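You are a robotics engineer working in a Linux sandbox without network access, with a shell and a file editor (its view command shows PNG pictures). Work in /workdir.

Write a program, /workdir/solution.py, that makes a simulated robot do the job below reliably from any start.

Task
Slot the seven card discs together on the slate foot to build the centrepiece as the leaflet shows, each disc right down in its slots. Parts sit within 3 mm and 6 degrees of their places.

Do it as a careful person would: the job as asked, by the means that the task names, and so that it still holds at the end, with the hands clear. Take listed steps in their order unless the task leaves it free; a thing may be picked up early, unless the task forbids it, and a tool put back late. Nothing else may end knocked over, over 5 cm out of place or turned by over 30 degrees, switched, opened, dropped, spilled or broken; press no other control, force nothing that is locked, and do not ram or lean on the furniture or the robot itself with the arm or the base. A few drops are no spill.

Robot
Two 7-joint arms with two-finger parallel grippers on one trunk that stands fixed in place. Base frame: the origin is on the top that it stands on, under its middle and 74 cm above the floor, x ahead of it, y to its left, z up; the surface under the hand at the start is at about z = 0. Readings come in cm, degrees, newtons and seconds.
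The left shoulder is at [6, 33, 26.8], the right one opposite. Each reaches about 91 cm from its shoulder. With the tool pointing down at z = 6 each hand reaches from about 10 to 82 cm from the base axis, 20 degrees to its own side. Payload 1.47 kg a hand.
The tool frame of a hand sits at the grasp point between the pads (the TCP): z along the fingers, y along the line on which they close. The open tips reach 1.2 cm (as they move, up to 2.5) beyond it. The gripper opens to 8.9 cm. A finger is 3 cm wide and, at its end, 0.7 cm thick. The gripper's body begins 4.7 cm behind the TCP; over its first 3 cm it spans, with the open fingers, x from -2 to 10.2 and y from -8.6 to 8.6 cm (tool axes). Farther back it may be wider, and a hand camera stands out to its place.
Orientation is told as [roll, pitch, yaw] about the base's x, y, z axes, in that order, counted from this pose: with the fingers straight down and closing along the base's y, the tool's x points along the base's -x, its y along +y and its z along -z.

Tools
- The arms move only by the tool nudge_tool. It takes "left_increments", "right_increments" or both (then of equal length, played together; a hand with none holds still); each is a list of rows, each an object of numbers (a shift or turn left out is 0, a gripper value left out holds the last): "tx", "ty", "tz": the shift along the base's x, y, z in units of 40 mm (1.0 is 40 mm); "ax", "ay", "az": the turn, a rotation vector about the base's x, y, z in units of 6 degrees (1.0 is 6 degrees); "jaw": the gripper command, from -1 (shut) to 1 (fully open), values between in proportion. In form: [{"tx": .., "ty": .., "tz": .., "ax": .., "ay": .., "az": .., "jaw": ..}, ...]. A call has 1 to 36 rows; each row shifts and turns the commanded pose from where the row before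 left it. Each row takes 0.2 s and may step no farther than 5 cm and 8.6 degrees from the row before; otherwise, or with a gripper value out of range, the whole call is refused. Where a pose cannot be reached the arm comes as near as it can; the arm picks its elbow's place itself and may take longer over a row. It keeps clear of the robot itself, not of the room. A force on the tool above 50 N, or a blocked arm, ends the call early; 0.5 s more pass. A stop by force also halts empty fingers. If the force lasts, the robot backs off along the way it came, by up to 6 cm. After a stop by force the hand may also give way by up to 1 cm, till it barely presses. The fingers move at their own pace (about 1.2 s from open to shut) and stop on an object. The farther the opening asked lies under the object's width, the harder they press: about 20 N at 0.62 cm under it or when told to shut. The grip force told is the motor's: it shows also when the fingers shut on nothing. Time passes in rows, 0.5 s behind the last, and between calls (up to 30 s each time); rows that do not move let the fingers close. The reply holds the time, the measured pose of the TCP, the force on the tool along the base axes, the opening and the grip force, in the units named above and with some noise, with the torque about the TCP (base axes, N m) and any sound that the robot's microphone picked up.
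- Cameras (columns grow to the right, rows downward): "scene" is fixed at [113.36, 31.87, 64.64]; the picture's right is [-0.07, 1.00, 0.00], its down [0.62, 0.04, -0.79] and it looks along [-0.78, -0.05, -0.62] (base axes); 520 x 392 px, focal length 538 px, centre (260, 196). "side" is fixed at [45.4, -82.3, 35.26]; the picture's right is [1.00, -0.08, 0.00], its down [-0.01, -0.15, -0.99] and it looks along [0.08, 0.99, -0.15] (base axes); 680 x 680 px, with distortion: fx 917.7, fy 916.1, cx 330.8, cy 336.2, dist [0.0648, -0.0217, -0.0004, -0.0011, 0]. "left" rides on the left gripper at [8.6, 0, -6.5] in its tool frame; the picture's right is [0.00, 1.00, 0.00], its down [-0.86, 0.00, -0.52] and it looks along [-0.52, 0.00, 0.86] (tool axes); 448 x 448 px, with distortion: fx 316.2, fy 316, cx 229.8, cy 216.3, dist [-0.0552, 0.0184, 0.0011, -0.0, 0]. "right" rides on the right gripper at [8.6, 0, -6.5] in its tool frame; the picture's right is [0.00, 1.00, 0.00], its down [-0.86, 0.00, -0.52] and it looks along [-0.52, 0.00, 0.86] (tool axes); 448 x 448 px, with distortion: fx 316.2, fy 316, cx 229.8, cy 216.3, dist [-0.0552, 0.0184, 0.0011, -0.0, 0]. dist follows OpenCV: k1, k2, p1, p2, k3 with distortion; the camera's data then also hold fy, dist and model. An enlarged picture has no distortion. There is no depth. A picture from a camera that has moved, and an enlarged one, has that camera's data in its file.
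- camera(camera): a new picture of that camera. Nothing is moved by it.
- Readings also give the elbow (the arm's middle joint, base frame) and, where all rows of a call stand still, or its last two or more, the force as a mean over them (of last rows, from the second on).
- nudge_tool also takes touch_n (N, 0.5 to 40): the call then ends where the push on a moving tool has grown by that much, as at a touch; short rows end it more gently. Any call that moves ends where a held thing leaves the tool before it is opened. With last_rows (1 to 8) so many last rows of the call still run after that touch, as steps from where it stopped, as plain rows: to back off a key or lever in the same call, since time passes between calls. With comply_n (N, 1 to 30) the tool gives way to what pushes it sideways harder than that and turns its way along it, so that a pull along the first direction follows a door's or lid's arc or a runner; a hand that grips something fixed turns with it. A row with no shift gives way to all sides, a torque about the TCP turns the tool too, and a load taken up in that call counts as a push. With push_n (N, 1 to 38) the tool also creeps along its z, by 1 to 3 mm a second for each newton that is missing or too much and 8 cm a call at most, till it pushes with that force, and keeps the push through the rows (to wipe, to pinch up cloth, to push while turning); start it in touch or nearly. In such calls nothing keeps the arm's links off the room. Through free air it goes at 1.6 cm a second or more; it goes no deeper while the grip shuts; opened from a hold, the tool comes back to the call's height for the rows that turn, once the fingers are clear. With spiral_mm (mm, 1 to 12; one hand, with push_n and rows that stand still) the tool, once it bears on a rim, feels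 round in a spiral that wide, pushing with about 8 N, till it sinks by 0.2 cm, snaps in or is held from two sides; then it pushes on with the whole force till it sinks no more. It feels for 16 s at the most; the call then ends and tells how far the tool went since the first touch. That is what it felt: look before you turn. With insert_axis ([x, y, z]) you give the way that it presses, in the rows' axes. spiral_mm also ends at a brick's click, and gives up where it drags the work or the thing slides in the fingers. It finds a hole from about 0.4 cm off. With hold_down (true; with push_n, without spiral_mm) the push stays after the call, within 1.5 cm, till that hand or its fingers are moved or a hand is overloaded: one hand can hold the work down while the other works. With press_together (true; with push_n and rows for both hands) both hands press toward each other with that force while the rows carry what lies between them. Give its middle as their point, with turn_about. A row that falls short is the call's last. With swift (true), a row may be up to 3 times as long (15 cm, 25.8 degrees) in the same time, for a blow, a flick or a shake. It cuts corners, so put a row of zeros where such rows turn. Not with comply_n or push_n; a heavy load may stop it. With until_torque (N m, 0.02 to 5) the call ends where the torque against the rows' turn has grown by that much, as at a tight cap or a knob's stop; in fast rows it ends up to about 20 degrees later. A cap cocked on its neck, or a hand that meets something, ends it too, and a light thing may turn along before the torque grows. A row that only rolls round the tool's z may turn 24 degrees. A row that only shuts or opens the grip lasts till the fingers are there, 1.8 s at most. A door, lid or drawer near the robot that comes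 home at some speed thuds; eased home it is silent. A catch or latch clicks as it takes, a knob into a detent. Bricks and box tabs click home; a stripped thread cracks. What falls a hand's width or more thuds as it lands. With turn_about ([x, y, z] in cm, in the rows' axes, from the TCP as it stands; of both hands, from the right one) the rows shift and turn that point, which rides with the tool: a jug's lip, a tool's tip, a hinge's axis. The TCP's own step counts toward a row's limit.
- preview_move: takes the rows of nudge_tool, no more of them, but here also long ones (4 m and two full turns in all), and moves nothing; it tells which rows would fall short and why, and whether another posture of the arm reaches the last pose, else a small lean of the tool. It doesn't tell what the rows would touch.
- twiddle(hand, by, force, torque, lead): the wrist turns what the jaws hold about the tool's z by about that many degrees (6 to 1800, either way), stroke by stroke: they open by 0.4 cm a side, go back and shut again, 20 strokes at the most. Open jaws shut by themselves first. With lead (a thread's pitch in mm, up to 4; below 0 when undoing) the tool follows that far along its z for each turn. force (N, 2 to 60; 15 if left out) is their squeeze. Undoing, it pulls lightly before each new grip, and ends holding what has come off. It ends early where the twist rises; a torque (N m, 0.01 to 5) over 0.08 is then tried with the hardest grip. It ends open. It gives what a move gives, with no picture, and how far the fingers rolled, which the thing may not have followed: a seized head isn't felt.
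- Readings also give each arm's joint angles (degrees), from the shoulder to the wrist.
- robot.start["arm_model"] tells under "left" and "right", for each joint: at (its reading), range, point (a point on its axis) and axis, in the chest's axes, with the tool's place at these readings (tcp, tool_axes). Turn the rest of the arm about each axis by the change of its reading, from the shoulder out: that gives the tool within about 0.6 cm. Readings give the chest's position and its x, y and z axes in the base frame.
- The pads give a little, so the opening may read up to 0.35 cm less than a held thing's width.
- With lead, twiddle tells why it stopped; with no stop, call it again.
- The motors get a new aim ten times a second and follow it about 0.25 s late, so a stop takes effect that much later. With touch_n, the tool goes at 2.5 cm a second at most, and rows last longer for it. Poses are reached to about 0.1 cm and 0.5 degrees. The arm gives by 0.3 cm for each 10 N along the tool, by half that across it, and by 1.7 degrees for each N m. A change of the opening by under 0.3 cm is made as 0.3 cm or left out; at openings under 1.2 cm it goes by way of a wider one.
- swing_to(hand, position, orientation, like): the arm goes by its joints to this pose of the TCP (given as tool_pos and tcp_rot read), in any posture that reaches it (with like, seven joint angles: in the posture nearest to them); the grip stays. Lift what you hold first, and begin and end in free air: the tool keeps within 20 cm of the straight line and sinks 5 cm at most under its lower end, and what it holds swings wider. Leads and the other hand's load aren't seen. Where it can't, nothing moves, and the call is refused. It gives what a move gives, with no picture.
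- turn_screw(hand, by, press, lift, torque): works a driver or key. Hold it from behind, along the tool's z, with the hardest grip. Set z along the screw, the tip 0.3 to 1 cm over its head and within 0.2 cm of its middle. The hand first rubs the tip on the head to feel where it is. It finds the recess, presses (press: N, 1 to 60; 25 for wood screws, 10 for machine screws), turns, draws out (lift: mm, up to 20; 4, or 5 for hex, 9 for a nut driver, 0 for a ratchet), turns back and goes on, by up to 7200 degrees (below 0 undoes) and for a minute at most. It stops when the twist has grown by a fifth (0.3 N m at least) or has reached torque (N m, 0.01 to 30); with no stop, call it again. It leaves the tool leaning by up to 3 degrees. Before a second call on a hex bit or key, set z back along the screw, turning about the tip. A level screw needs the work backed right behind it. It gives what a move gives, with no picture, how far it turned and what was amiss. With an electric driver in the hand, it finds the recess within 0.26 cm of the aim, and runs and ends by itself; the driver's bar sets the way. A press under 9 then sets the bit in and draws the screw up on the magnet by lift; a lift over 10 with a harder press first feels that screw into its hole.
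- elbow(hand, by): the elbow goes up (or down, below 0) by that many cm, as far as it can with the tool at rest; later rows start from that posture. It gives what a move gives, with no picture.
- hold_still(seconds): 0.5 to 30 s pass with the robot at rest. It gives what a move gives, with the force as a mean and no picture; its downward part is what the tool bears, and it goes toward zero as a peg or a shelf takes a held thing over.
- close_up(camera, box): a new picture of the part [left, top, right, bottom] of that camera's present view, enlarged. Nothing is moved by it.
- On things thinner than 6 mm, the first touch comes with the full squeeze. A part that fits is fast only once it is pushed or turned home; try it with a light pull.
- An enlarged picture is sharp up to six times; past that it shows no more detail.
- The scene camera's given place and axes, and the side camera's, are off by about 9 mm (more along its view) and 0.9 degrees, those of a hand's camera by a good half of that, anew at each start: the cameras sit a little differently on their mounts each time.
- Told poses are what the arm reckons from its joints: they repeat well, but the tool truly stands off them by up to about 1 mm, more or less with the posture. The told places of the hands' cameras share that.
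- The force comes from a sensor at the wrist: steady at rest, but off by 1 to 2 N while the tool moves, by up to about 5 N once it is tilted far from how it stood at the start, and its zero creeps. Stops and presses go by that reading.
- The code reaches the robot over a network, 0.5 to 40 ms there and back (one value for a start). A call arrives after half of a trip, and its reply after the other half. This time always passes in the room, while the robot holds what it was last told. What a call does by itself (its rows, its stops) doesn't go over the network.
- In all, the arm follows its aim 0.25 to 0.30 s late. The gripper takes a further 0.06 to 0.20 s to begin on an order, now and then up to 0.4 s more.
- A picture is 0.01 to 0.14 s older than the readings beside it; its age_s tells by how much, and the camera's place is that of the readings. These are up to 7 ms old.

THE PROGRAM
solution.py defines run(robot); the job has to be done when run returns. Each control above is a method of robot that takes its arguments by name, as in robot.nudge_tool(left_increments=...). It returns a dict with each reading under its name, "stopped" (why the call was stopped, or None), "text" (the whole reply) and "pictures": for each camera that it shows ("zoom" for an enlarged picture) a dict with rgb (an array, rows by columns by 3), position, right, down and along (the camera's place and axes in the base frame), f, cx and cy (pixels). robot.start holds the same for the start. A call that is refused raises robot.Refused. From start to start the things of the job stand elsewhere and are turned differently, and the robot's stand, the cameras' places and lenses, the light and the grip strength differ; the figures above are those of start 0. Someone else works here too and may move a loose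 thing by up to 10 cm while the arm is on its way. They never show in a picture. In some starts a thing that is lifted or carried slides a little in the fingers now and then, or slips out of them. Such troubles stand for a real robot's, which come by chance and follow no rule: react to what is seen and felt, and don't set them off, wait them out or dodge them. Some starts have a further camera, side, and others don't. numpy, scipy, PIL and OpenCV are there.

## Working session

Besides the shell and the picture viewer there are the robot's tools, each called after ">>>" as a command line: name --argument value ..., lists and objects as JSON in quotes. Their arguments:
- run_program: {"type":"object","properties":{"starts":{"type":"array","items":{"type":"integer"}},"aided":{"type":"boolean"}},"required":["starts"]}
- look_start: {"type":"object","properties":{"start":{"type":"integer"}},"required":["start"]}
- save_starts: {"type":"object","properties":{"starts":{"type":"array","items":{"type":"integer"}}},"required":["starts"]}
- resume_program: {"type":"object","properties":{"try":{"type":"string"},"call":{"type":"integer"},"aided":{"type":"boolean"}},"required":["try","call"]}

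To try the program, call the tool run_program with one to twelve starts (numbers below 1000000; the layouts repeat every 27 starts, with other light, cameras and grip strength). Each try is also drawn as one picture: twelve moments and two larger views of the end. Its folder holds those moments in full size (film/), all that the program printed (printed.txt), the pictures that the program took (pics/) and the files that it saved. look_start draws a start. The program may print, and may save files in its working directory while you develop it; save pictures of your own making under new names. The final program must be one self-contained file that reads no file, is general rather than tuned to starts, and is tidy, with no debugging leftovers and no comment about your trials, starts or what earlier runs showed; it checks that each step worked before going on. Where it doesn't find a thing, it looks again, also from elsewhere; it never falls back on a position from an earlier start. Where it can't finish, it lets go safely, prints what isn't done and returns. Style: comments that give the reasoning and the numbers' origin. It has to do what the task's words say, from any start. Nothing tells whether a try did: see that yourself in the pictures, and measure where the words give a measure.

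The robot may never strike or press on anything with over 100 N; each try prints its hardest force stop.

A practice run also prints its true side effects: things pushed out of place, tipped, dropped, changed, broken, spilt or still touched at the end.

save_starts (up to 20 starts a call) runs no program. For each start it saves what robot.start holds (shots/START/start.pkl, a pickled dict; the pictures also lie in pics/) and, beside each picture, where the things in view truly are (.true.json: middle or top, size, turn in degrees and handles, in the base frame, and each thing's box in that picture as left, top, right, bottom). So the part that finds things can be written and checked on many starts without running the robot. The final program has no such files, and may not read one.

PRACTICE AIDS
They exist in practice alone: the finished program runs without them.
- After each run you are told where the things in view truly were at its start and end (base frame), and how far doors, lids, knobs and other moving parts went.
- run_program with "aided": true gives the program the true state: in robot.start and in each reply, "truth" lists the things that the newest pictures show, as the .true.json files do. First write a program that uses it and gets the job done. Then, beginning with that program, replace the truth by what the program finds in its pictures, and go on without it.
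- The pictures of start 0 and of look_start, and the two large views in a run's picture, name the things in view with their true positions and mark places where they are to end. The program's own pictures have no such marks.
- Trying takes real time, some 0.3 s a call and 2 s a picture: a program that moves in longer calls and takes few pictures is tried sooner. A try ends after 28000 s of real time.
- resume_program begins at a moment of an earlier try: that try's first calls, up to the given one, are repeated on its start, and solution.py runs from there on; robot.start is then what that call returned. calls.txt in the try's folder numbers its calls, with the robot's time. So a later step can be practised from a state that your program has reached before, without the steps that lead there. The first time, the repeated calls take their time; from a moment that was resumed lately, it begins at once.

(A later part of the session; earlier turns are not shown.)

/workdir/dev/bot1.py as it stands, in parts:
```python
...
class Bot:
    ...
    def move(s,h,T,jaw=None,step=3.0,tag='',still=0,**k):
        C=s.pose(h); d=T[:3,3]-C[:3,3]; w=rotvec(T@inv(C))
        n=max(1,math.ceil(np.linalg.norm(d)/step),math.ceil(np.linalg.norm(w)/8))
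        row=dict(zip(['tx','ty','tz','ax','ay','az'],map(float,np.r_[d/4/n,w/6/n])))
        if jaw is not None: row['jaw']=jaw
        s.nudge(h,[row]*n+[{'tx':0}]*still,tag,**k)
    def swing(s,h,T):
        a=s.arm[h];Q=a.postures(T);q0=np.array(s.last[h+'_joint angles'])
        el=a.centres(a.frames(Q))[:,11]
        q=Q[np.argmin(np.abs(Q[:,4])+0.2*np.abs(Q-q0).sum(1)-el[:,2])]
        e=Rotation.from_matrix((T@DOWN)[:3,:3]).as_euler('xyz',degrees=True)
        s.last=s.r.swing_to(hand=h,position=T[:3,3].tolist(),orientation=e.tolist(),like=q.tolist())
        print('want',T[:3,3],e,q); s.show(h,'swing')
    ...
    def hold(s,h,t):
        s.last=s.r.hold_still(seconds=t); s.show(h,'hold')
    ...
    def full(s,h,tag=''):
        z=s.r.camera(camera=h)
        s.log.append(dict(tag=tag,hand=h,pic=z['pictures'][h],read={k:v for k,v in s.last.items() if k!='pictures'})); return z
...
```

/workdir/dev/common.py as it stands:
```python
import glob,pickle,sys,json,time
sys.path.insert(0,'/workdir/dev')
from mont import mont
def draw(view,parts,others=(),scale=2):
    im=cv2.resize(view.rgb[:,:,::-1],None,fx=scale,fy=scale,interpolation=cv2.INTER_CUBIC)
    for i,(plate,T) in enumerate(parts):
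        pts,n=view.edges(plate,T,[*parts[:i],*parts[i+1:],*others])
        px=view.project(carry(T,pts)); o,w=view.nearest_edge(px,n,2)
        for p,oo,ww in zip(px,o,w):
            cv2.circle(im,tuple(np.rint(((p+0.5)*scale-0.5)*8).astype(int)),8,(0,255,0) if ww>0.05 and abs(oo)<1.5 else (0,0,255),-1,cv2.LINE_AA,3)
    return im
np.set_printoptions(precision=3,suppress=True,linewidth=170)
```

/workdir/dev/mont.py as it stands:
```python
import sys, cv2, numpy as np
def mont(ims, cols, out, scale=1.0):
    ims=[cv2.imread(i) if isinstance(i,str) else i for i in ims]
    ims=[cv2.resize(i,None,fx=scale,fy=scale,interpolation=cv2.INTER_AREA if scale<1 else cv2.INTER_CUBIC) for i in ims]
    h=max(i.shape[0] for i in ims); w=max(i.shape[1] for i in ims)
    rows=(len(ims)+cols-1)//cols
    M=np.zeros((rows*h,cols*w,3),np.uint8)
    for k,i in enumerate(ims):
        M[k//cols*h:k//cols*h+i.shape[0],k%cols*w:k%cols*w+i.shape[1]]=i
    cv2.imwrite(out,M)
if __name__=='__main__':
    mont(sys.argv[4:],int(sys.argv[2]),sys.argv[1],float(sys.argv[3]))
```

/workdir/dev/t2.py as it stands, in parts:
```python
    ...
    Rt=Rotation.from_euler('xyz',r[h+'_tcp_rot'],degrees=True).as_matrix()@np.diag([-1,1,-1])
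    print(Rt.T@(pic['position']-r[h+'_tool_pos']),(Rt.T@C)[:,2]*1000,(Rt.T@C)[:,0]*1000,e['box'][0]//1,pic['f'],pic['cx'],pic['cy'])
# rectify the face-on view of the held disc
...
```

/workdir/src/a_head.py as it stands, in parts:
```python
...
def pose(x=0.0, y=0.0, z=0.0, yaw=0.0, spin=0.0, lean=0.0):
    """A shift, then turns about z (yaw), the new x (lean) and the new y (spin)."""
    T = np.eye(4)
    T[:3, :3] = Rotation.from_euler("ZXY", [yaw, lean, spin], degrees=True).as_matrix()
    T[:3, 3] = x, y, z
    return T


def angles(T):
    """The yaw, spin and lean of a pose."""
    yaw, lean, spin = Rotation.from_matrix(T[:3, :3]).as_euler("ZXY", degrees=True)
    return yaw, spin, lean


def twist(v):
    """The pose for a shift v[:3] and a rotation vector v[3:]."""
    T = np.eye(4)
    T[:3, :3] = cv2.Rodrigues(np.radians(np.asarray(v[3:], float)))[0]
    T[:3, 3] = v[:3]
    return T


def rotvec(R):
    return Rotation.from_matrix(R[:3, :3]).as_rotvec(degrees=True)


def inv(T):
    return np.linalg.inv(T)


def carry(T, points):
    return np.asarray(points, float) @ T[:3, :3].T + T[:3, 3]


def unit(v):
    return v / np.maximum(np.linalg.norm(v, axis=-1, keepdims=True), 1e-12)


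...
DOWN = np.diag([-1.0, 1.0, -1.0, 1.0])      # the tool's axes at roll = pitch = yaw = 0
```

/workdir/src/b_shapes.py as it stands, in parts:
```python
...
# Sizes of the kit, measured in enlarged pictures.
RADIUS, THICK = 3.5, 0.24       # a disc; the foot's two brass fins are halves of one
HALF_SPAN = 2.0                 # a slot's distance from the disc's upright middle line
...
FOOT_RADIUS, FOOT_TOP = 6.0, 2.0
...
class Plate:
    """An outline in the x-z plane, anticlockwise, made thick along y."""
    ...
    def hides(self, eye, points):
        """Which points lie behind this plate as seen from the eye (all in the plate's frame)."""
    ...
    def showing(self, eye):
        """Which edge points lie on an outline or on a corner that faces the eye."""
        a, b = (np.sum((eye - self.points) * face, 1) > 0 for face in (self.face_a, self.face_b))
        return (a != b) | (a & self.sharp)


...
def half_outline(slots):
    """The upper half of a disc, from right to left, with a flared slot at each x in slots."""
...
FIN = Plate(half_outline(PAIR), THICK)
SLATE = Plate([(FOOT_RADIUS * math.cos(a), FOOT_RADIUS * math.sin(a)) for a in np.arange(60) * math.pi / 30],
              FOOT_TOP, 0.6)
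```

View /workdir/view/m.png

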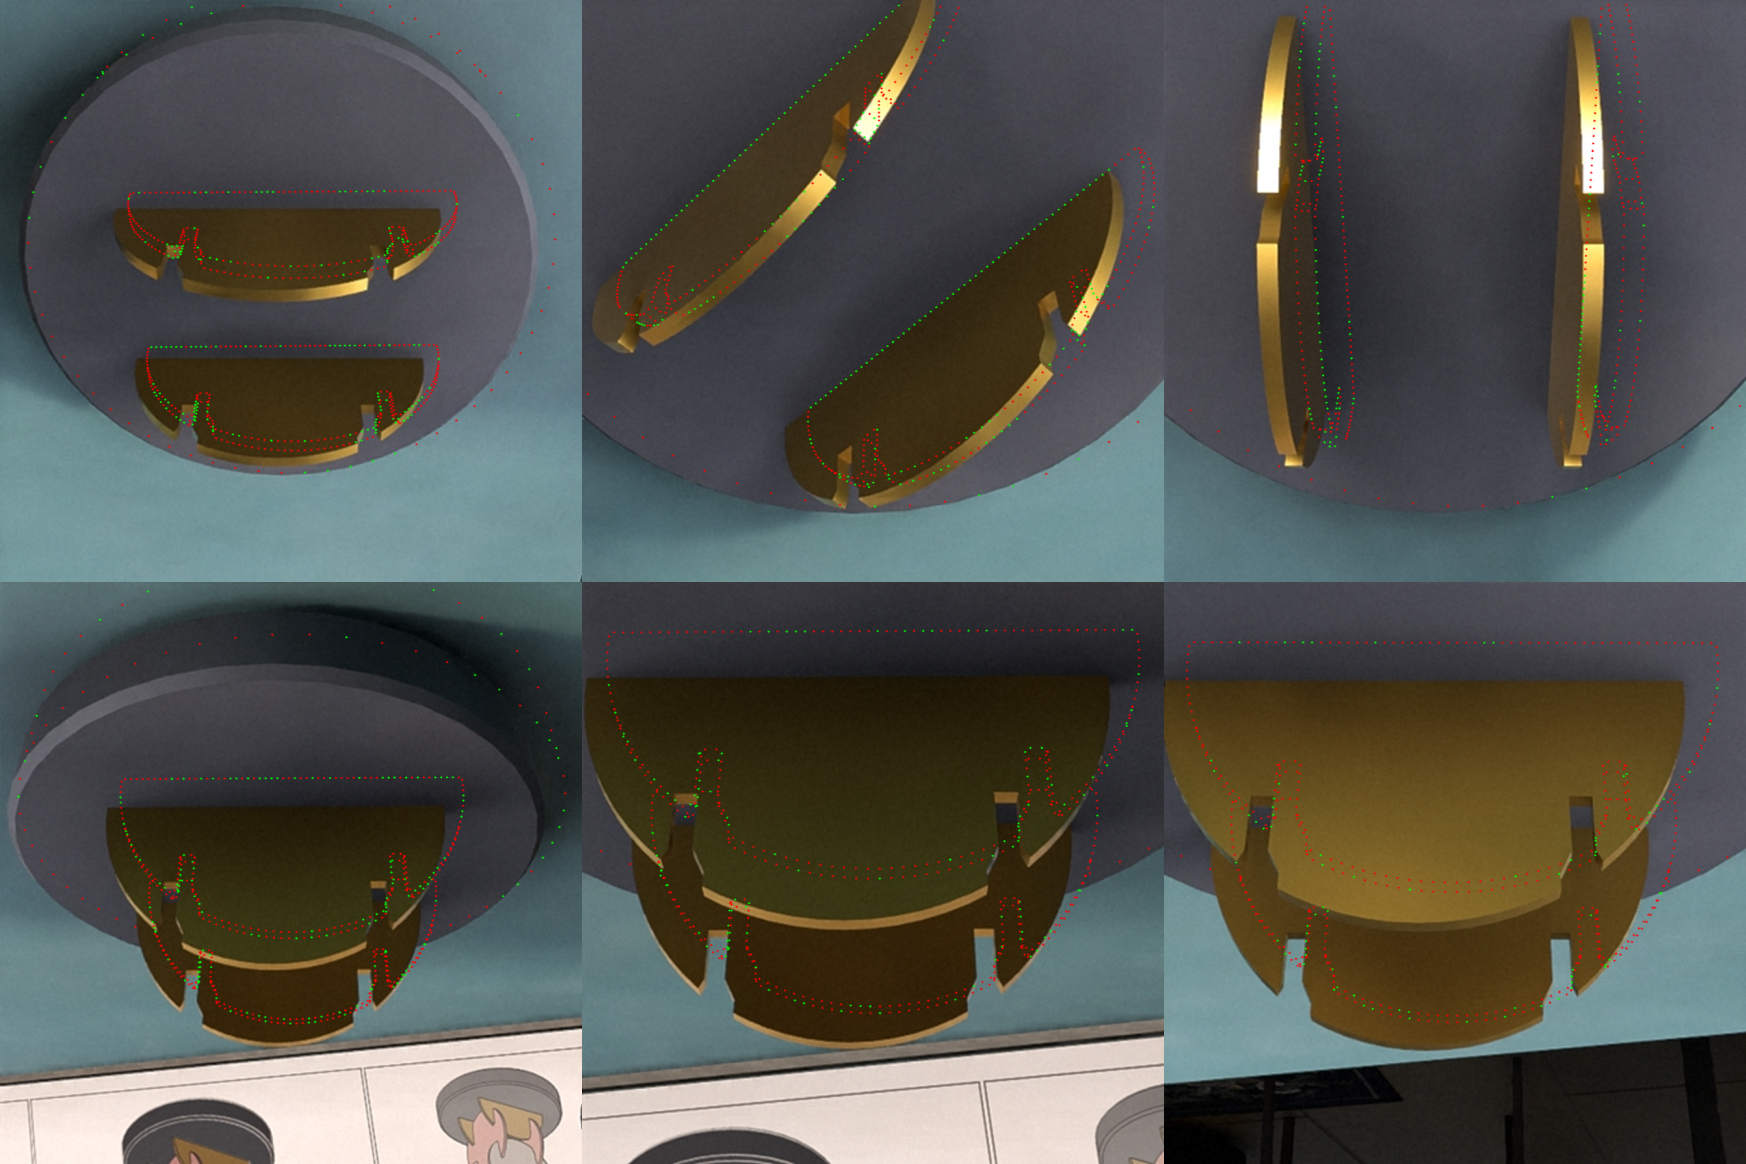

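```bash
cd /workdir; cat > src/d_fit.py <<'E'


# ---------------------------------------------------------------- fitting shapes to pictures

class View:
    """A picture, freed of lens distortion, with its camera (x right, y down, z along the view)."""

    def __init__(self, picture):
        self.f, self.centre = picture["f"], np.array([picture["cx"], picture["cy"]])
        self.rgb = np.ascontiguousarray(picture["rgb"], np.uint8)
        if "dist" in picture:
            lens = [np.array([[self.f, 0, self.centre[0] - 0.5], [0, fy, self.centre[1] - 0.5], [0, 0, 1]])
                    for fy in (picture["fy"], self.f)]
            self.rgb = cv2.undistort(self.rgb, lens[0], np.array(picture["dist"], float), None, lens[1])
        self.size = np.array(self.rgb.shape[1::-1])
        self.camera = np.eye(4)
        self.camera[:3, :3] = Rotation.from_matrix(np.c_[picture["right"], picture["down"], picture["along"]]).as_matrix()
        self.camera[:3, 3] = picture["position"]
        self.in_front = []          # (plate, pose) of things that only hide others, like the fingers
        # The square root evens out edges in shadow and in light.
        self.smooth = cv2.GaussianBlur(16 * np.sqrt(self.rgb.astype(np.float32) + 12), (0, 0), 0.9)
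        self.slopes = [cv2.Sobel(self.smooth, cv2.CV_32F, dx, 1 - dx, scale=1 / 8) for dx in (1, 0)]
        self.steepness = np.sqrt(np.sum(self.slopes[0] ** 2 + self.slopes[1] ** 2, 2)) + 1e-6
        self.grain = max(0.4, float(np.median(self.steepness)))     # most pixels lie on no edge

    def project(self, points):
        q = carry(inv(self.camera), points)
        return self.centre - 0.5 + self.f * q[..., :2] / np.maximum(q[..., 2:], 1e-3)

    def inside(self, pixels, margin=3):
        return np.all((pixels >= margin) & (pixels < self.size - 1 - margin), axis=-1)

    def pixels_per_cm(self, point):
        return self.f / np.linalg.norm(point - self.camera[:3, 3])

    def edges(self, plate, T, others=()):
        """Points of a plate's edges that show here (plate's frame), and their normals in the picture."""
        eye = self.camera[:3, 3]
        index = np.flatnonzero(plate.showing(carry(inv(T), eye)))
        index = index[self.inside(self.project(carry(T, plate.points[index])))]
        for other, where in [(plate, T), *others, *self.in_front]:
            index = index[~other.hides(carry(inv(where), eye), carry(inv(where) @ T, plate.points[index]))]
        points = plate.points[index]
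        along = self.project(carry(T, points + 0.01 * plate.directions[index])) - self.project(carry(T, points))
        # An edge that points at the camera shrinks to nothing and has no normal.
        long_enough = np.linalg.norm(along, axis=1) > 0.002 * self.pixels_per_cm(T[:3, 3])
        return points[long_enough], unit(along[long_enough])[:, ::-1] * [1, -1]

    def certainty(self, steepness):
        """0 for a change of colour that grain could make, rising to 1 for a clear edge."""
        return np.clip((steepness - 1.6 * self.grain) / (2 + 2 * self.grain), 0, 1)

    def nearest_edge(self, pixels, normals, reach):
        """Distance along each normal to the likeliest edge, and that edge's certainty."""
        if not len(pixels):
            return np.zeros(0), np.zeros(0)
        grid = (pixels[:, None, None] + np.arange(-reach - 2, reach + 3)[:, None, None] * normals[:, None, None]
                + np.arange(-1, 2)[:, None] * (normals[:, ::-1] * [1, -1])[:, None, None]).astype(np.float32)
        colours = cv2.remap(self.smooth, grid.reshape(len(pixels), -1, 2), None, cv2.INTER_LINEAR,
                            borderMode=cv2.BORDER_REPLICATE).reshape(*grid.shape[:3], 3).mean(2)
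        g = np.linalg.norm(colours[:, 2:] - colours[:, :-2], axis=2) / 2
        before, here, after = g[:, :-2], g[:, 1:-1], g[:, 2:]
        offsets = np.arange(-reach, reach + 1) + 0.5 * (before - after) / np.minimum(before - 2 * here + after, -1e-6)
        weight = np.where((here >= before) & (here > after), self.certainty(here), 0)
        best = np.argmax(weight * np.exp(-1.5 * np.minimum(np.abs(offsets) / reach, 3) ** 2), axis=1)
        rows = np.arange(len(pixels))
        return np.where(weight[rows, best] > 0, offsets[rows, best], 0), weight[rows, best]

    def edge_maps(self, tolerance):
        """For eight directions, how much of such an edge lies within so many pixels."""
        size = 2 * int(tolerance / 2) + 1
        maps = []
        for a in np.arange(8) * math.pi / 8:
            g = np.linalg.norm(self.slopes[0] * math.cos(a) + self.slopes[1] * math.sin(a), axis=2)
            g = cv2.dilate(cv2.blur(self.certainty(g) * (g / self.steepness) ** 8, (3, 3)), np.ones((size, size)))
            maps.append(cv2.GaussianBlur(g, (0, 0), max(0.5, tolerance / 2)))
        return np.array(maps)


class Fit:
    """Lays a model on pictures.

    layout(x) gives the model as a list of (plate, pose) for parameters x that are within about
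    `spread` of zero.  `others` only hide parts of it.  cameras(x), if given, moves the views too.
    """

    def __init__(self, views, layout, spread, others=(), cameras=None):
        self.views, self.layout, self.others, self.cameras = views, layout, list(others), cameras
        self.spread = np.array(spread, float)
        self.x = np.zeros(len(spread))

    def parts(self, x):
        if self.cameras:
            for view, camera in zip(self.views, self.cameras(x)):
                view.camera = camera
        return self.layout(x)

    def linearise(self):
        """The model's edge points in all views, and how their pixels move with the parameters."""
        parts = self.parts(self.x)
        groups = [(k, i, *view.edges(plate, T, parts[:i] + parts[i + 1:] + self.others))
                  for k, view in enumerate(self.views) for i, (plate, T) in enumerate(parts)]

        def pixels(x):
            poses = [T for _, T in self.parts(x)]
            return np.vstack([self.views[k].project(carry(poses[i], points)) for k, i, points, _ in groups])

        moved = np.stack([pixels(self.x + d) for d in np.diag(self.spread / 1000)], axis=-1)
        self.pixels = pixels(self.x)
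        self.slope = (moved - self.pixels[..., None]) * 1000
        self.normals = np.vstack([g[3] for g in groups])
        self.view_of, self.part_of = (np.concatenate([np.full(len(g[2]), g[j]) for g in groups]) for j in (0, 1))
        self.across = np.einsum("ni,nij->nj", self.normals, self.slope)

    def search(self, share=1.0, beam=12):
        """Try the whole range of the parameters, coarse to fine, keeping the best few at each scale."""
        self.linearise()
        if len(self.pixels) < 10:
            return self
        some = slice(None, None, 1 + len(self.pixels) // 400)
        pixels, slope, view_of = self.pixels[some], self.slope[some] * share, self.view_of[some]
        direction = np.rint(np.arctan2(*self.normals[some].T[::-1]) * 8 / math.pi).astype(int) % 8
        # Step along the combinations of parameters that move the edges independently, each by a like number of pixels.
        _, gain, axes = np.linalg.svd(self.across * share / math.sqrt(len(self.across)), full_matrices=False)
        gain, reach = np.maximum(gain, 1e-6), np.abs(axes).sum(1)
        step = 1.5
        while np.prod(2 * np.rint(gain * reach / step) + 1) > 30000:
            step *= 2
        tries, counts = np.zeros((1, len(self.x))), np.rint(gain * reach / step)
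        while step > 1:
            around = np.array(list(itertools.product(*(np.arange(-c, c + 1) for c in counts)))) * step / gain @ axes
            tries = np.unique((tries[:, None] + around).reshape(-1, len(self.x)).round(6), axis=0)
            tries = tries[np.abs(tries).max(1) <= max(1.15, np.abs(tries).max(1).min())]
            score = np.zeros(len(tries))
            for k, view in enumerate(self.views):
                own, maps = view_of == k, view.edge_maps(1.3 * step)
                for rows in np.array_split(np.arange(len(tries)), 1 + len(tries) // 2000):
                    at = np.clip(pixels[own] + np.moveaxis(slope[own] @ tries[rows].T, -1, 0) + 0.5, 0, view.size - 1).astype(int)
                    score[rows] += maps[direction[own], at[..., 1], at[..., 0]].sum(1)
            tries = tries[np.argsort(-score)[:beam]]
            step /= 2
            counts = np.minimum(np.rint(gain * reach / step), 1)
        self.x = self.x + tries[0] * share * self.spread
        return self

    def match(self, reach):
        self.linearise()
        self.offsets, self.weights = np.zeros((2, len(self.pixels)))
        for k, view in enumerate(self.views):
            own = self.view_of == k
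            self.offsets[own], self.weights[own] = view.nearest_edge(self.pixels[own], self.normals[own], reach)

    def refine(self, reaches=(5, 4, 3, 2, 2)):
        """Robust least squares on the distances to the nearest edges."""
        for reach in reaches:
            self.match(reach)
            step = np.zeros(len(self.x))
            for _ in range(6):
                # Far misses belong to other edges and count for little.
                w = self.weights / (1 + ((self.across @ step - self.offsets) / (reach / 2.5)) ** 2) ** 2
                normal = (self.across.T * w) @ self.across + np.eye(len(step))
                step = np.linalg.solve(normal, (self.across.T * w) @ self.offsets - self.x / self.spread)
            self.x = self.x + step * self.spread
        self.match(2)
        return self

    def support(self, part=None, view=None):
        """The share of the showing edge points that lie on an edge of the picture."""
        own = (self.part_of == part if part is not None else True) & (self.view_of == view if view is not None else True)
        own = np.broadcast_to(own, self.weights.shape)
        return np.sum((self.weights > 0.1) & (np.abs(self.offsets) < 1.3) & own) / max(own.sum(), 20)
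E
sed -i 's/ww>0.05 and abs(oo)<1.5/ww>0.1 and abs(oo)<1.3/' dev/common.py
cat > dev/t3.py <<'E'
for f in ('src/a_head.py','src/b_shapes.py','src/d_fit.py','dev/common.py'): exec(open(f).read())
from scipy.optimize import least_squares
L=pickle.load(open('runs/005_start3/log.pkl','rb'))
Ls=[e for e in L if e['tag']=='foot']
V=[View(e['pic']) for e in Ls]
CAM=np.eye(4); CAM[:3,:3]=Rotation.from_matrix(np.array([[0,1,0],[-.8562,0,-.5167],[-.5167,0,.8562]]).T).as_matrix(); CAM[:3,3]=8.62,0,-6.48
def tool(e):
    r=e['read'];h=e['hand'];T=np.eye(4); T[:3,3]=r[h+'_tool_pos']; T[:3,:3]=Rotation.from_euler('xyz',r[h+'_tcp_rot'],degrees=True).as_matrix(); return T@DOWN
FS=2.0
def foot(T): return [(FIN,T@pose(0,s*FS,FOOT_TOP)) for s in (-1,1)]
def slate(T): return [(SLATE,T@pose(0,0,FOOT_TOP/2,lean=90))]
F0=pose(45.7,20.3,0,26)
for v in V:
    t=time.time(); v.told=v.camera
    f=Fit([v],lambda x:foot(F0@pose(*x)),[1.5,1.5,1,8]).search().search(0.25); T=F0@pose(*f.x)
    f=Fit([v],lambda x:foot(T@twist(x)),[.3,.3,.5,2,2,2]).refine(); v.T=T@twist(f.x)
    print(round(v.grain,2),T[:3,3],v.T[:3,3],np.array(angles(v.T)),round(f.support(),2),round(time.time()-t,2))
def cost():
    c=[]
    for v in V[1::2]:
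        f=Fit([v],lambda x:foot(v.T@twist(x)),[.3,.3,.5,2,2,2]).refine((3,2)); c.append(np.where(f.weights>0.2,np.minimum(f.offsets**2,1.5),1.5))
    return np.concatenate(c).mean()
for rep in range(2):
  for name,d in (('THICK',.005),('HALF_SPAN',.01),('FS',.01),('SLOT_HALF',.005),('SLOT_DEPTH',.02),('FLARE_HALF',.02),('FLARE_DEPTH',.03)):
    v0=globals()[name];res=[]
    for k in range(-2,3):
        globals()[name]=v0+k*d; FIN=Plate(half_outline((-HALF_SPAN,HALF_SPAN)),THICK); res.append(cost())
    globals()[name]=v0+(np.argmin(res)-2)*d; FIN=Plate(half_outline((-HALF_SPAN,HALF_SPAN)),THICK)
    if rep: print(name,round(globals()[name],3),np.array(res))
for v in V:
    f=Fit([v],lambda x:foot(v.T@twist(x)),[.3,.3,.5,2,2,2]).refine(); v.T=v.T@twist(f.x)
mont([draw(V[i],foot(V[i].T)+slate(V[i].T)) for i in (0,3,10,13)],2,'view/m.png',0.75)
for mode in ('tool','told'):
    base=[v.told if mode=='told' else tool(e)@CAM for v,e in zip(V,Ls)]
    def res(x):
        out=[]
        for b,v in zip(base,V):
            D=inv(pose(45.7,20.3,4,30)@pose(*x[:4]))@b@twist(x[4:])@inv(v.told)@v.T@pose(0,0,4); out.append(np.r_[D[:3,3],rotvec(D)*0.1])
        return np.ravel(out)
    r=least_squares(res,np.zeros(10)); print(mode,r.x,(CAM@twist(r.x[4:])-CAM)[:3,3]); print(r.fun.reshape(-1,6)[1::2]); print(r.fun.reshape(-1,6).std(0))
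pickle.dump(r.x,open('view/E.pkl','wb'))
E
python3 dev/t3.py
```

```text
0.91 [45.528 19.963  0.371] [45.511 20.001  0.489] [29.877 -0.276 -0.09 ] 0.95 0.33
0.95 [45.514 19.992  0.46 ] [45.504 20.012  0.497] [29.876 -0.303 -0.037] 0.94 0.41
0.93 [45.299 20.166  0.361] [45.346 20.241  0.497] [29.9  -0.3  -0.01] 0.95 0.29
0.96 [45.345 20.225  0.445] [45.342 20.249  0.504] [29.869 -0.263  0.02 ] 0.97 0.39
0.96 [45.433 20.569  0.618] [45.354 20.529  0.474] [29.868 -0.312  0.163] 0.95 0.3
0.98 [45.314 20.502  0.445] [45.352 20.527  0.476] [29.858 -0.234  0.155] 0.95 0.34
1.01 [45.545 20.745  0.396] [45.588 20.742  0.501] [29.806 -0.281  0.296] 0.95 0.3
1.05 [45.591 20.703  0.496] [45.59  20.737  0.505] [29.837 -0.232  0.253] 0.95 0.4
1.03 [45.832 20.757  0.407] [45.869 20.725  0.507] [29.88  -0.263  0.295] 0.94 0.29
1.06 [45.882 20.727  0.49 ] [45.874 20.72   0.518] [29.862 -0.277  0.287] 0.96 0.4
1.19 [45.938 20.584  0.533] [45.952 20.545  0.564] [29.934 -0.077  0.077] 0.91 0.29
1.15 [45.977 20.514  0.578] [45.956 20.536  0.572] [29.938 -0.042  0.116] 0.89 0.37
1.13 [45.363 19.952  0.539] [45.36  20.023  0.528] [29.855 -0.195  0.059] 0.87 0.27
1.07 [45.31  20.057  0.555] [45.369 20.013  0.534] [29.878 -0.243 -0.051] 0.86 0.37
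THICK 0.25 [0.2   0.177 0.171 0.177 0.192]
HALF_SPAN 2.0 [0.313 0.22  0.171 0.193 0.274]
FS 2.0 [0.27  0.198 0.171 0.189 0.258]
SLOT_HALF 0.15 [0.215 0.179 0.171 0.178 0.199]
SLOT_DEPTH 1.07 [0.206 0.192 0.171 0.176 0.201]
FLARE_HALF 0.3 [0.221 0.204 0.171 0.204 0.245]
FLARE_DEPTH 0.33 [0.219 0.186 0.171 0.18  0.198]
tool [-0.009 -0.014  0.154  0.913  0.163 -0.342  0.183  0.027  0.611 -0.806] [0.198 0.163 0.334]
[[ 0.04   0.004 -0.008 -0.008 -0.031  0.001]
 [ 0.014  0.019 -0.    -0.01  -0.023  0.003]
 [ 0.011 -0.003  0.005 -0.006 -0.027 -0.003]
 [ 0.016  0.006  0.017  0.013 -0.017  0.001]
 [ 0.005  0.032  0.007  0.023 -0.01  -0.002]
 [-0.03  -0.033  0.021  0.007 -0.026 -0.003]
 [-0.051 -0.029 -0.02  -0.007  0.003  0.004]]
[0.029 0.021 0.014 0.013 0.012 0.003]
told [-0.011  0.028  0.204  0.746  0.179 -0.318  0.146  0.022  0.543 -0.701] [0.196 0.179 0.289]
[[ 0.018  0.014 -0.001 -0.006 -0.038 -0.   ]
 [ 0.035  0.002  0.002 -0.009 -0.033  0.001]
 [ 0.009 -0.005 -0.01   0.005 -0.034 -0.001]
 [ 0.017  0.014  0.004  0.02  -0.017 -0.004]
 [ 0.015  0.036  0.018  0.03  -0.017 -0.001]
 [-0.038 -0.035  0.025  0.011 -0.024  0.005]
 [-0.051 -0.03  -0.014 -0.004 -0.005 -0.   ]]
[0.029 0.023 0.013 0.014 0.011 0.003]
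```

View /workdir/view/m.png

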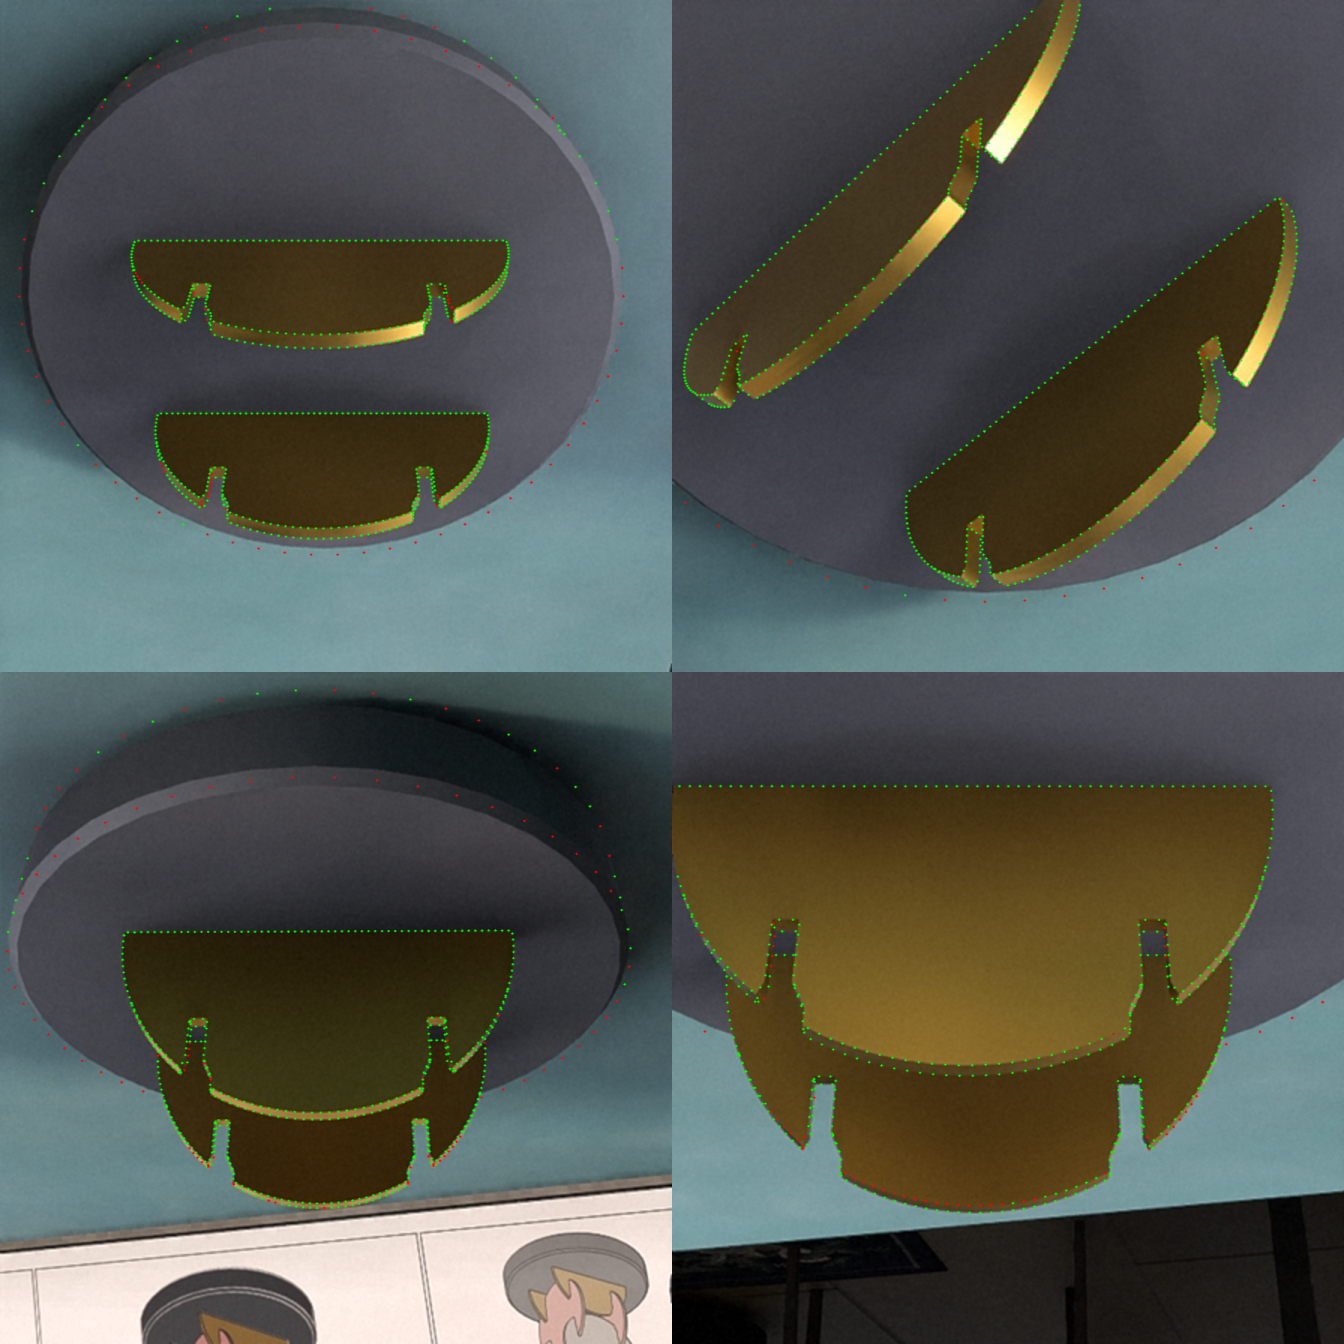

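```bash
cd /workdir; sed -i 's/^RADIUS, THICK = 3.5, 0.24 /RADIUS, THICK = 3.5, 0.25 /; s/^SLOT_HALF, SLOT_DEPTH = .*/SLOT_HALF, SLOT_DEPTH = 0.15, 1.07/; s/^FLARE_HALF, FLARE_DEPTH = .*/FLARE_HALF, FLARE_DEPTH = 0.30, 0.33/' src/b_shapes.py
cat src/a_head.py src/c_arm.py dev/bot1.py > solution.py; cat >> solution.py <<'E'
def run(robot):
    b=Bot(robot); h='left'
    b.move(h,pose(42,28,34)@DOWN)
    C=pose(55,15,20,-153)@DOWN
    b.swing(h,C); b.hold(h,0.5)
    def step(d,n=1,tag='',still=1,**k):
        nonlocal C
        d=np.array(d,float)
        row=dict(zip(['tx','ty','tz','ax','ay','az'],map(float,np.r_[d[:3]/4/n,d[3:]/6/n])))
        t0=b.last['time']
        b.last=robot.nudge_tool(left_increments=[row]*n+[{'tx':0}]*still,**k)
        C=C.copy(); C[:3,3]+=d[:3]; C[:3,:3]=twist(np.r_[0,0,0,d[3:]])[:3,:3]@C[:3,:3]
        M=b.pose(h)
        print(tag,'err mm',np.round((M[:3,3]-C[:3,3])*10,1),'tip',np.round((carry(M,[0,0,6])-carry(C,[0,0,6]))*10,1),np.round(rotvec(M@inv(C)),1),round(b.last['time']-t0,1))
    for i in range(10): step([0,0,-.2,0,0,0],tag='z2')
    for i in range(2): step([0,0,2,0,0,0],4,tag='up');step([0,0,-2,0,0,0],10,tag='z20/10')
    step([0,0,2,0,0,0],4,tag='up');step([0,0,-2,0,0,0],10,tag='z20 touch',touch_n=3)
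    step([0,0,2,0,0,0],4,tag='up');step([0,0,-2,0,0,0],30,tag='z20/30')
    for i in range(10): step([0,0.02,0,0,0,0],tag='y.2')
    for i in range(8): step([0,0,0,0,0.1,0],tag='ry.1')
    for i in range(6): step([0,0,0,0,0,0.15],tag='rz.15')
    for i in range(6): step([0.03,0,-.3,0,0,0],2,tag='xz')
E

```

```text
(no output)
```

>>> run_program --starts '[3]' --aided true

```text
start 3: the program ran to its end; ended at 67 s after 51 calls; force stops 0; side effects: none; picture: runs/006_start3/film.png
truly, at the start (base frame, cm): slate foot middle [45.7, 20.3, 2.8], turned 30.0 degrees; slotted disc middle [29.8, 9.4, 4.2], turned 65.0 degrees; slotted disc middle [61.6, 34.2, 4.2], turned 27.0 degrees; slotted disc middle [24.8, 11.7, 4.2], turned 65.0 degrees; slotted disc middle [66.5, 24.4, 4.2], turned 27.0 degrees; slotted disc middle [34.8, 7.0, 4.2], turned 65.0 degrees; slotted disc middle [64.0, 29.3, 4.2], turned 27.0 degrees; slotted disc middle [19.9, 14.0, 4.2], turned 65.0 degrees; leaflet middle [34.6, 47.2, 13.3], turned 46.0 degrees; disc rack middle [27.4, 10.6, 0.8], turned 65.0 degrees; disc rack middle [64.1, 29.4, 0.8], turned 27.0 degrees
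truly, at the end (base frame, cm): slate foot middle [45.7, 20.3, 2.8], turned 30.0 degrees; slotted disc middle [29.8, 9.4, 4.2], turned 65.0 degrees; slotted disc middle [61.6, 34.2, 4.2], turned 27.0 degrees; slotted disc middle [24.8, 11.7, 4.2], turned 65.0 degrees; slotted disc middle [66.5, 24.4, 4.2], turned 27.0 degrees; slotted disc middle [34.8, 7.0, 4.2], turned 65.0 degrees; slotted disc middle [64.0, 29.3, 4.2], turned 27.0 degrees; slotted disc middle [19.9, 14.0, 4.2], turned 65.0 degrees; disc rack middle [64.1, 29.4, 0.8], turned 27.0 degrees; disc rack middle [27.4, 10.6, 0.8], turned 65.0 degrees; leaflet middle [34.6, 47.2, 13.3], turned 46.0 degrees
] tip [ 0.  -0.1 -0.4] [ 0.  -0.2 -0.1] 1.5
z20/10 err mm [-0.3 -0.2 -0.1] tip [-0.1 -0.2 -0.1] [ 0.  -0.2 -0.1] 2.8
up err mm [-0.1 -0.1 -0.1] tip [ 0.1 -0.1 -0.1] [ 0.  -0.2 -0.1] 1.5
z20 touch err mm [ 0.2 -0.4 -0.4] tip [ 0.4 -0.4 -0.4] [ 0.  -0.2 -0.1] 2.8
up err mm [ 0.1  0.  -0.2] tip [ 0.3  0.  -0.2] [ 0.  -0.2 -0.1] 1.5
z20/30 err mm [-0.5 -0.1 -1.5] tip [-0.3 -0.1 -1.5] [ 0.  -0.2 -0.1] 6.8
y.2 err mm [-0.5 -0.3 -1.4] tip [-0.3 -0.3 -1.4] [ 0.  -0.2 -0.1] 1.0
y.2 err mm [-0.5 -0.5 -1.4] tip [-0.3 -0.5 -1.4] [ 0.  -0.2 -0.1] 0.9
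y.2 err mm [-0.4  0.3 -1.1] tip [-0.2  0.3 -1.1] [ 0.  -0.2 -0.1] 1.0
y.2 err mm [-0.4  0.1 -1.1] tip [-0.2  0.1 -1.1] [ 0.  -0.2 -0.1] 0.9
y.2 err mm [-0.4 -0.1 -1.1] tip [-0.2 -0.1 -1.1] [ 0.  -0.2 -0.1] 1.0
y.2 err mm [-0.4 -0.3 -1.1] tip [-0.2 -0.3 -1.1] [ 0.  -0.2 -0.1] 0.9
y.2 err mm [-0.4 -0.5 -1.1] tip [-0.2 -0.5 -1.1] [ 0.  -0.2 -0.1] 1.0
y.2 err mm [-0.4  0.3 -1.2] tip [-0.2  0.3 -1.2] [ 0.  -0.2 -0.1] 0.9
y.2 err mm [-0.4  0.1 -1.2] tip [-0.2  0.1 -1.2] [ 0.  -0.2 -0.1] 1.0
y.2 err mm [-0.4 -0.1 -1.2] tip [-0.2 -0.1 -1.2] [ 0.  -0.2 -0.1] 0.9
ry.1 err mm [-0.3 -0.2 -1.1] tip [-0.5 -0.1 -1.1] [ 0.1  0.2 -0.1] 1.0
ry.1 err mm [-0.3 -0.1 -1.2] tip [-0.4 -0.  -1.2] [ 0.1  0.1 -0.1] 1.0
ry.1 err mm [-0.3 -0.1 -1.2] tip [-0.3 -0.  -1.2] [ 0.1 -0.  -0.1] 0.9
ry.1 err mm [-0.3 -0.1 -1.2] tip [-0.2 -0.  -1.2] [ 0.1 -0.1 -0.1] 1.0
ry.1 err mm [-0.3 -0.1 -1.2] tip [-0.1 -0.  -1.2] [ 0.1 -0.2 -0.1] 0.9
ry.1 err mm [-0.3 -0.1 -1.2] tip [ 0.  -0.  -1.2] [ 0.1 -0.3 -0.1] 1.0
ry.1 err mm [-0.1 -0.2 -1.2] tip [-0.2 -0.2 -1.2] [ 0.   0.1 -0.1] 0.9
ry.1 err mm [-0.2 -0.1 -1.2] tip [-0.2 -0.1 -1.2] [ 0.   0.  -0.1] 1.0
rz.15 err mm [-0.2 -0.1 -1.2] tip [-0.2 -0.1 -1.2] [ 0.   0.  -0.3] 0.9
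rz.15 err mm [-0.2 -0.1 -1.2] tip [-0.1 -0.  -1.2] [ 0.1 -0.1  0.1] 1.0
rz.15 err mm [-0.2 -0.1 -1.2] tip [-0.1 -0.  -1.2] [ 0.1 -0.1 -0.1] 1.0
rz.15 err mm [-0.2 -0.1 -1.2] tip [-0.1 -0.  -1.2] [ 0.1 -0.1 -0.2] 0.9
rz.15 err mm [-0.2 -0.1 -1.3] tip [-0.1 -0.  -1.3] [ 0.1 -0.1  0.1] 1.0
rz.15 err mm [-0.2 -0.1 -1.3] tip [-0.1 -0.  -1.3] [ 0.1 -0.1 -0. ] 0.9
xz err mm [-0.2 -0.1 -0.9] tip [-0.2 -0.1 -0.9] [ 0.  0. -0.] 1.2
xz err mm [-0.6 -0.2 -1.1] tip [-0.6 -0.2 -1.1] [ 0.  0. -0.] 1.1
xz err mm [-0.4 -0.4 -0.8] tip [-0.4 -0.4 -0.8] [ 0.  0. -0.] 1.2
xz err mm [-0.6 -0.1 -1.6] tip [-0.6 -0.1 -1.6] [ 0.  0. -0.] 1.1
xz err mm [-0.9 -0.5 -0.9] tip [-0.9 -0.5 -0.9] [ 0.  0. -0.] 1.2
xz err mm [-0.9 -0.5 -1.2] tip [-0.9 -0.5 -1.2] [ 0.  0. -0.] 1.2
```

```bash
cd /workdir; cat $(ls -d runs/* | tail -1)/printed.txt | tail -n +5
```

```text
z2 err mm [ 0.1 -0.1  0.3] tip [ 0.3 -0.1  0.3] [ 0.  -0.2 -0.1] 0.9
z2 err mm [ 0.   0.  -0.1] tip [ 0.2  0.  -0.1] [ 0.  -0.2 -0.1] 1.0
z2 err mm [-0.1 -0.1 -0.3] tip [ 0.1 -0.1 -0.3] [ 0.  -0.2 -0.1] 1.0
z2 err mm [-0.1 -0.1 -0.2] tip [ 0.1 -0.1 -0.2] [ 0.  -0.2 -0.1] 0.9
z2 err mm [-0.1  0.1 -0.2] tip [ 0.1  0.1 -0.2] [ 0.  -0.2 -0.1] 1.0
z2 err mm [-0.1 -0.2 -0.3] tip [ 0.1 -0.2 -0.3] [ 0.  -0.2 -0.1] 0.9
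z2 err mm [ 0.1  0.  -0.5] tip [ 0.3  0.  -0.5] [ 0.  -0.2 -0.1] 1.0
z2 err mm [0.  0.  0.5] tip [0.2 0.  0.5] [ 0.  -0.2 -0.1] 0.9
z2 err mm [ 0.1 -0.2  0.1] tip [ 0.3 -0.2  0.1] [ 0.  -0.2 -0.1] 1.0
z2 err mm [ 0.   0.  -0.1] tip [ 0.2  0.  -0.1] [ 0.  -0.2 -0.1] 1.0
up err mm [ 0.2 -0.1  0.5] tip [ 0.4 -0.1  0.5] [ 0.  -0.2 -0.1] 1.5
z20/10 err mm [-0.2 -0.3 -0.3] tip [ 0.  -0.3 -0.3] [ 0.  -0.2 -0.1] 2.8
up err mm [-0.2 -0.1 -0.4] tip [ 0.  -0.1 -0.4] [ 0.  -0.2 -0.1] 1.5
z20/10 err mm [-0.3 -0.2 -0.1] tip [-0.1 -0.2 -0.1] [ 0.  -0.2 -0.1] 2.8
up err mm [-0.1 -0.1 -0.1] tip [ 0.1 -0.1 -0.1] [ 0.  -0.2 -0.1] 1.5
z20 touch err mm [ 0.2 -0.4 -0.4] tip [ 0.4 -0.4 -0.4] [ 0.  -0.2 -0.1] 2.8
up err mm [ 0.1  0.  -0.2] tip [ 0.3  0.  -0.2] [ 0.  -0.2 -0.1] 1.5
z20/30 err mm [-0.5 -0.1 -1.5] tip [-0.3 -0.1 -1.5] [ 0.  -0.2 -0.1] 6.8
y.2 err mm [-0.5 -0.3 -1.4] tip [-0.3 -0.3 -1.4] [ 0.  -0.2 -0.1] 1.0
y.2 err mm [-0.5 -0.5 -1.4] tip [-0.3 -0.5 -1.4] [ 0.  -0.2 -0.1] 0.9
y.2 err mm [-0.4  0.3 -1.1] tip [-0.2  0.3 -1.1] [ 0.  -0.2 -0.1] 1.0
y.2 err mm [-0.4  0.1 -1.1] tip [-0.2  0.1 -1.1] [ 0.  -0.2 -0.1] 0.9
y.2 err mm [-0.4 -0.1 -1.1] tip [-0.2 -0.1 -1.1] [ 0.  -0.2 -0.1] 1.0
y.2 err mm [-0.4 -0.3 -1.1] tip [-0.2 -0.3 -1.1] [ 0.  -0.2 -0.1] 0.9
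y.2 err mm [-0.4 -0.5 -1.1] tip [-0.2 -0.5 -1.1] [ 0.  -0.2 -0.1] 1.0
y.2 err mm [-0.4  0.3 -1.2] tip [-0.2  0.3 -1.2] [ 0.  -0.2 -0.1] 0.9
y.2 err mm [-0.4  0.1 -1.2] tip [-0.2  0.1 -1.2] [ 0.  -0.2 -0.1] 1.0
y.2 err mm [-0.4 -0.1 -1.2] tip [-0.2 -0.1 -1.2] [ 0.  -0.2 -0.1] 0.9
ry.1 err mm [-0.3 -0.2 -1.1] tip [-0.5 -0.1 -1.1] [ 0.1  0.2 -0.1] 1.0
ry.1 err mm [-0.3 -0.1 -1.2] tip [-0.4 -0.  -1.2] [ 0.1  0.1 -0.1] 1.0
ry.1 err mm [-0.3 -0.1 -1.2] tip [-0.3 -0.  -1.2] [ 0.1 -0.  -0.1] 0.9
ry.1 err mm [-0.3 -0.1 -1.2] tip [-0.2 -0.  -1.2] [ 0.1 -0.1 -0.1] 1.0
ry.1 err mm [-0.3 -0.1 -1.2] tip [-0.1 -0.  -1.2] [ 0.1 -0.2 -0.1] 0.9
ry.1 err mm [-0.3 -0.1 -1.2] tip [ 0.  -0.  -1.2] [ 0.1 -0.3 -0.1] 1.0
ry.1 err mm [-0.1 -0.2 -1.2] tip [-0.2 -0.2 -1.2] [ 0.   0.1 -0.1] 0.9
ry.1 err mm [-0.2 -0.1 -1.2] tip [-0.2 -0.1 -1.2] [ 0.   0.  -0.1] 1.0
rz.15 err mm [-0.2 -0.1 -1.2] tip [-0.2 -0.1 -1.2] [ 0.   0.  -0.3] 0.9
rz.15 err mm [-0.2 -0.1 -1.2] tip [-0.1 -0.  -1.2] [ 0.1 -0.1  0.1] 1.0
rz.15 err mm [-0.2 -0.1 -1.2] tip [-0.1 -0.  -1.2] [ 0.1 -0.1 -0.1] 1.0
rz.15 err mm [-0.2 -0.1 -1.2] tip [-0.1 -0.  -1.2] [ 0.1 -0.1 -0.2] 0.9
rz.15 err mm [-0.2 -0.1 -1.3] tip [-0.1 -0.  -1.3] [ 0.1 -0.1  0.1] 1.0
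rz.15 err mm [-0.2 -0.1 -1.3] tip [-0.1 -0.  -1.3] [ 0.1 -0.1 -0. ] 0.9
xz err mm [-0.2 -0.1 -0.9] tip [-0.2 -0.1 -0.9] [ 0.  0. -0.] 1.2
xz err mm [-0.6 -0.2 -1.1] tip [-0.6 -0.2 -1.1] [ 0.  0. -0.] 1.1
xz err mm [-0.4 -0.4 -0.8] tip [-0.4 -0.4 -0.8] [ 0.  0. -0.] 1.2
xz err mm [-0.6 -0.1 -1.6] tip [-0.6 -0.1 -1.6] [ 0.  0. -0.] 1.1
xz err mm [-0.9 -0.5 -0.9] tip [-0.9 -0.5 -0.9] [ 0.  0. -0.] 1.2
xz err mm [-0.9 -0.5 -1.2] tip [-0.9 -0.5 -1.2] [ 0.  0. -0.] 1.2
```

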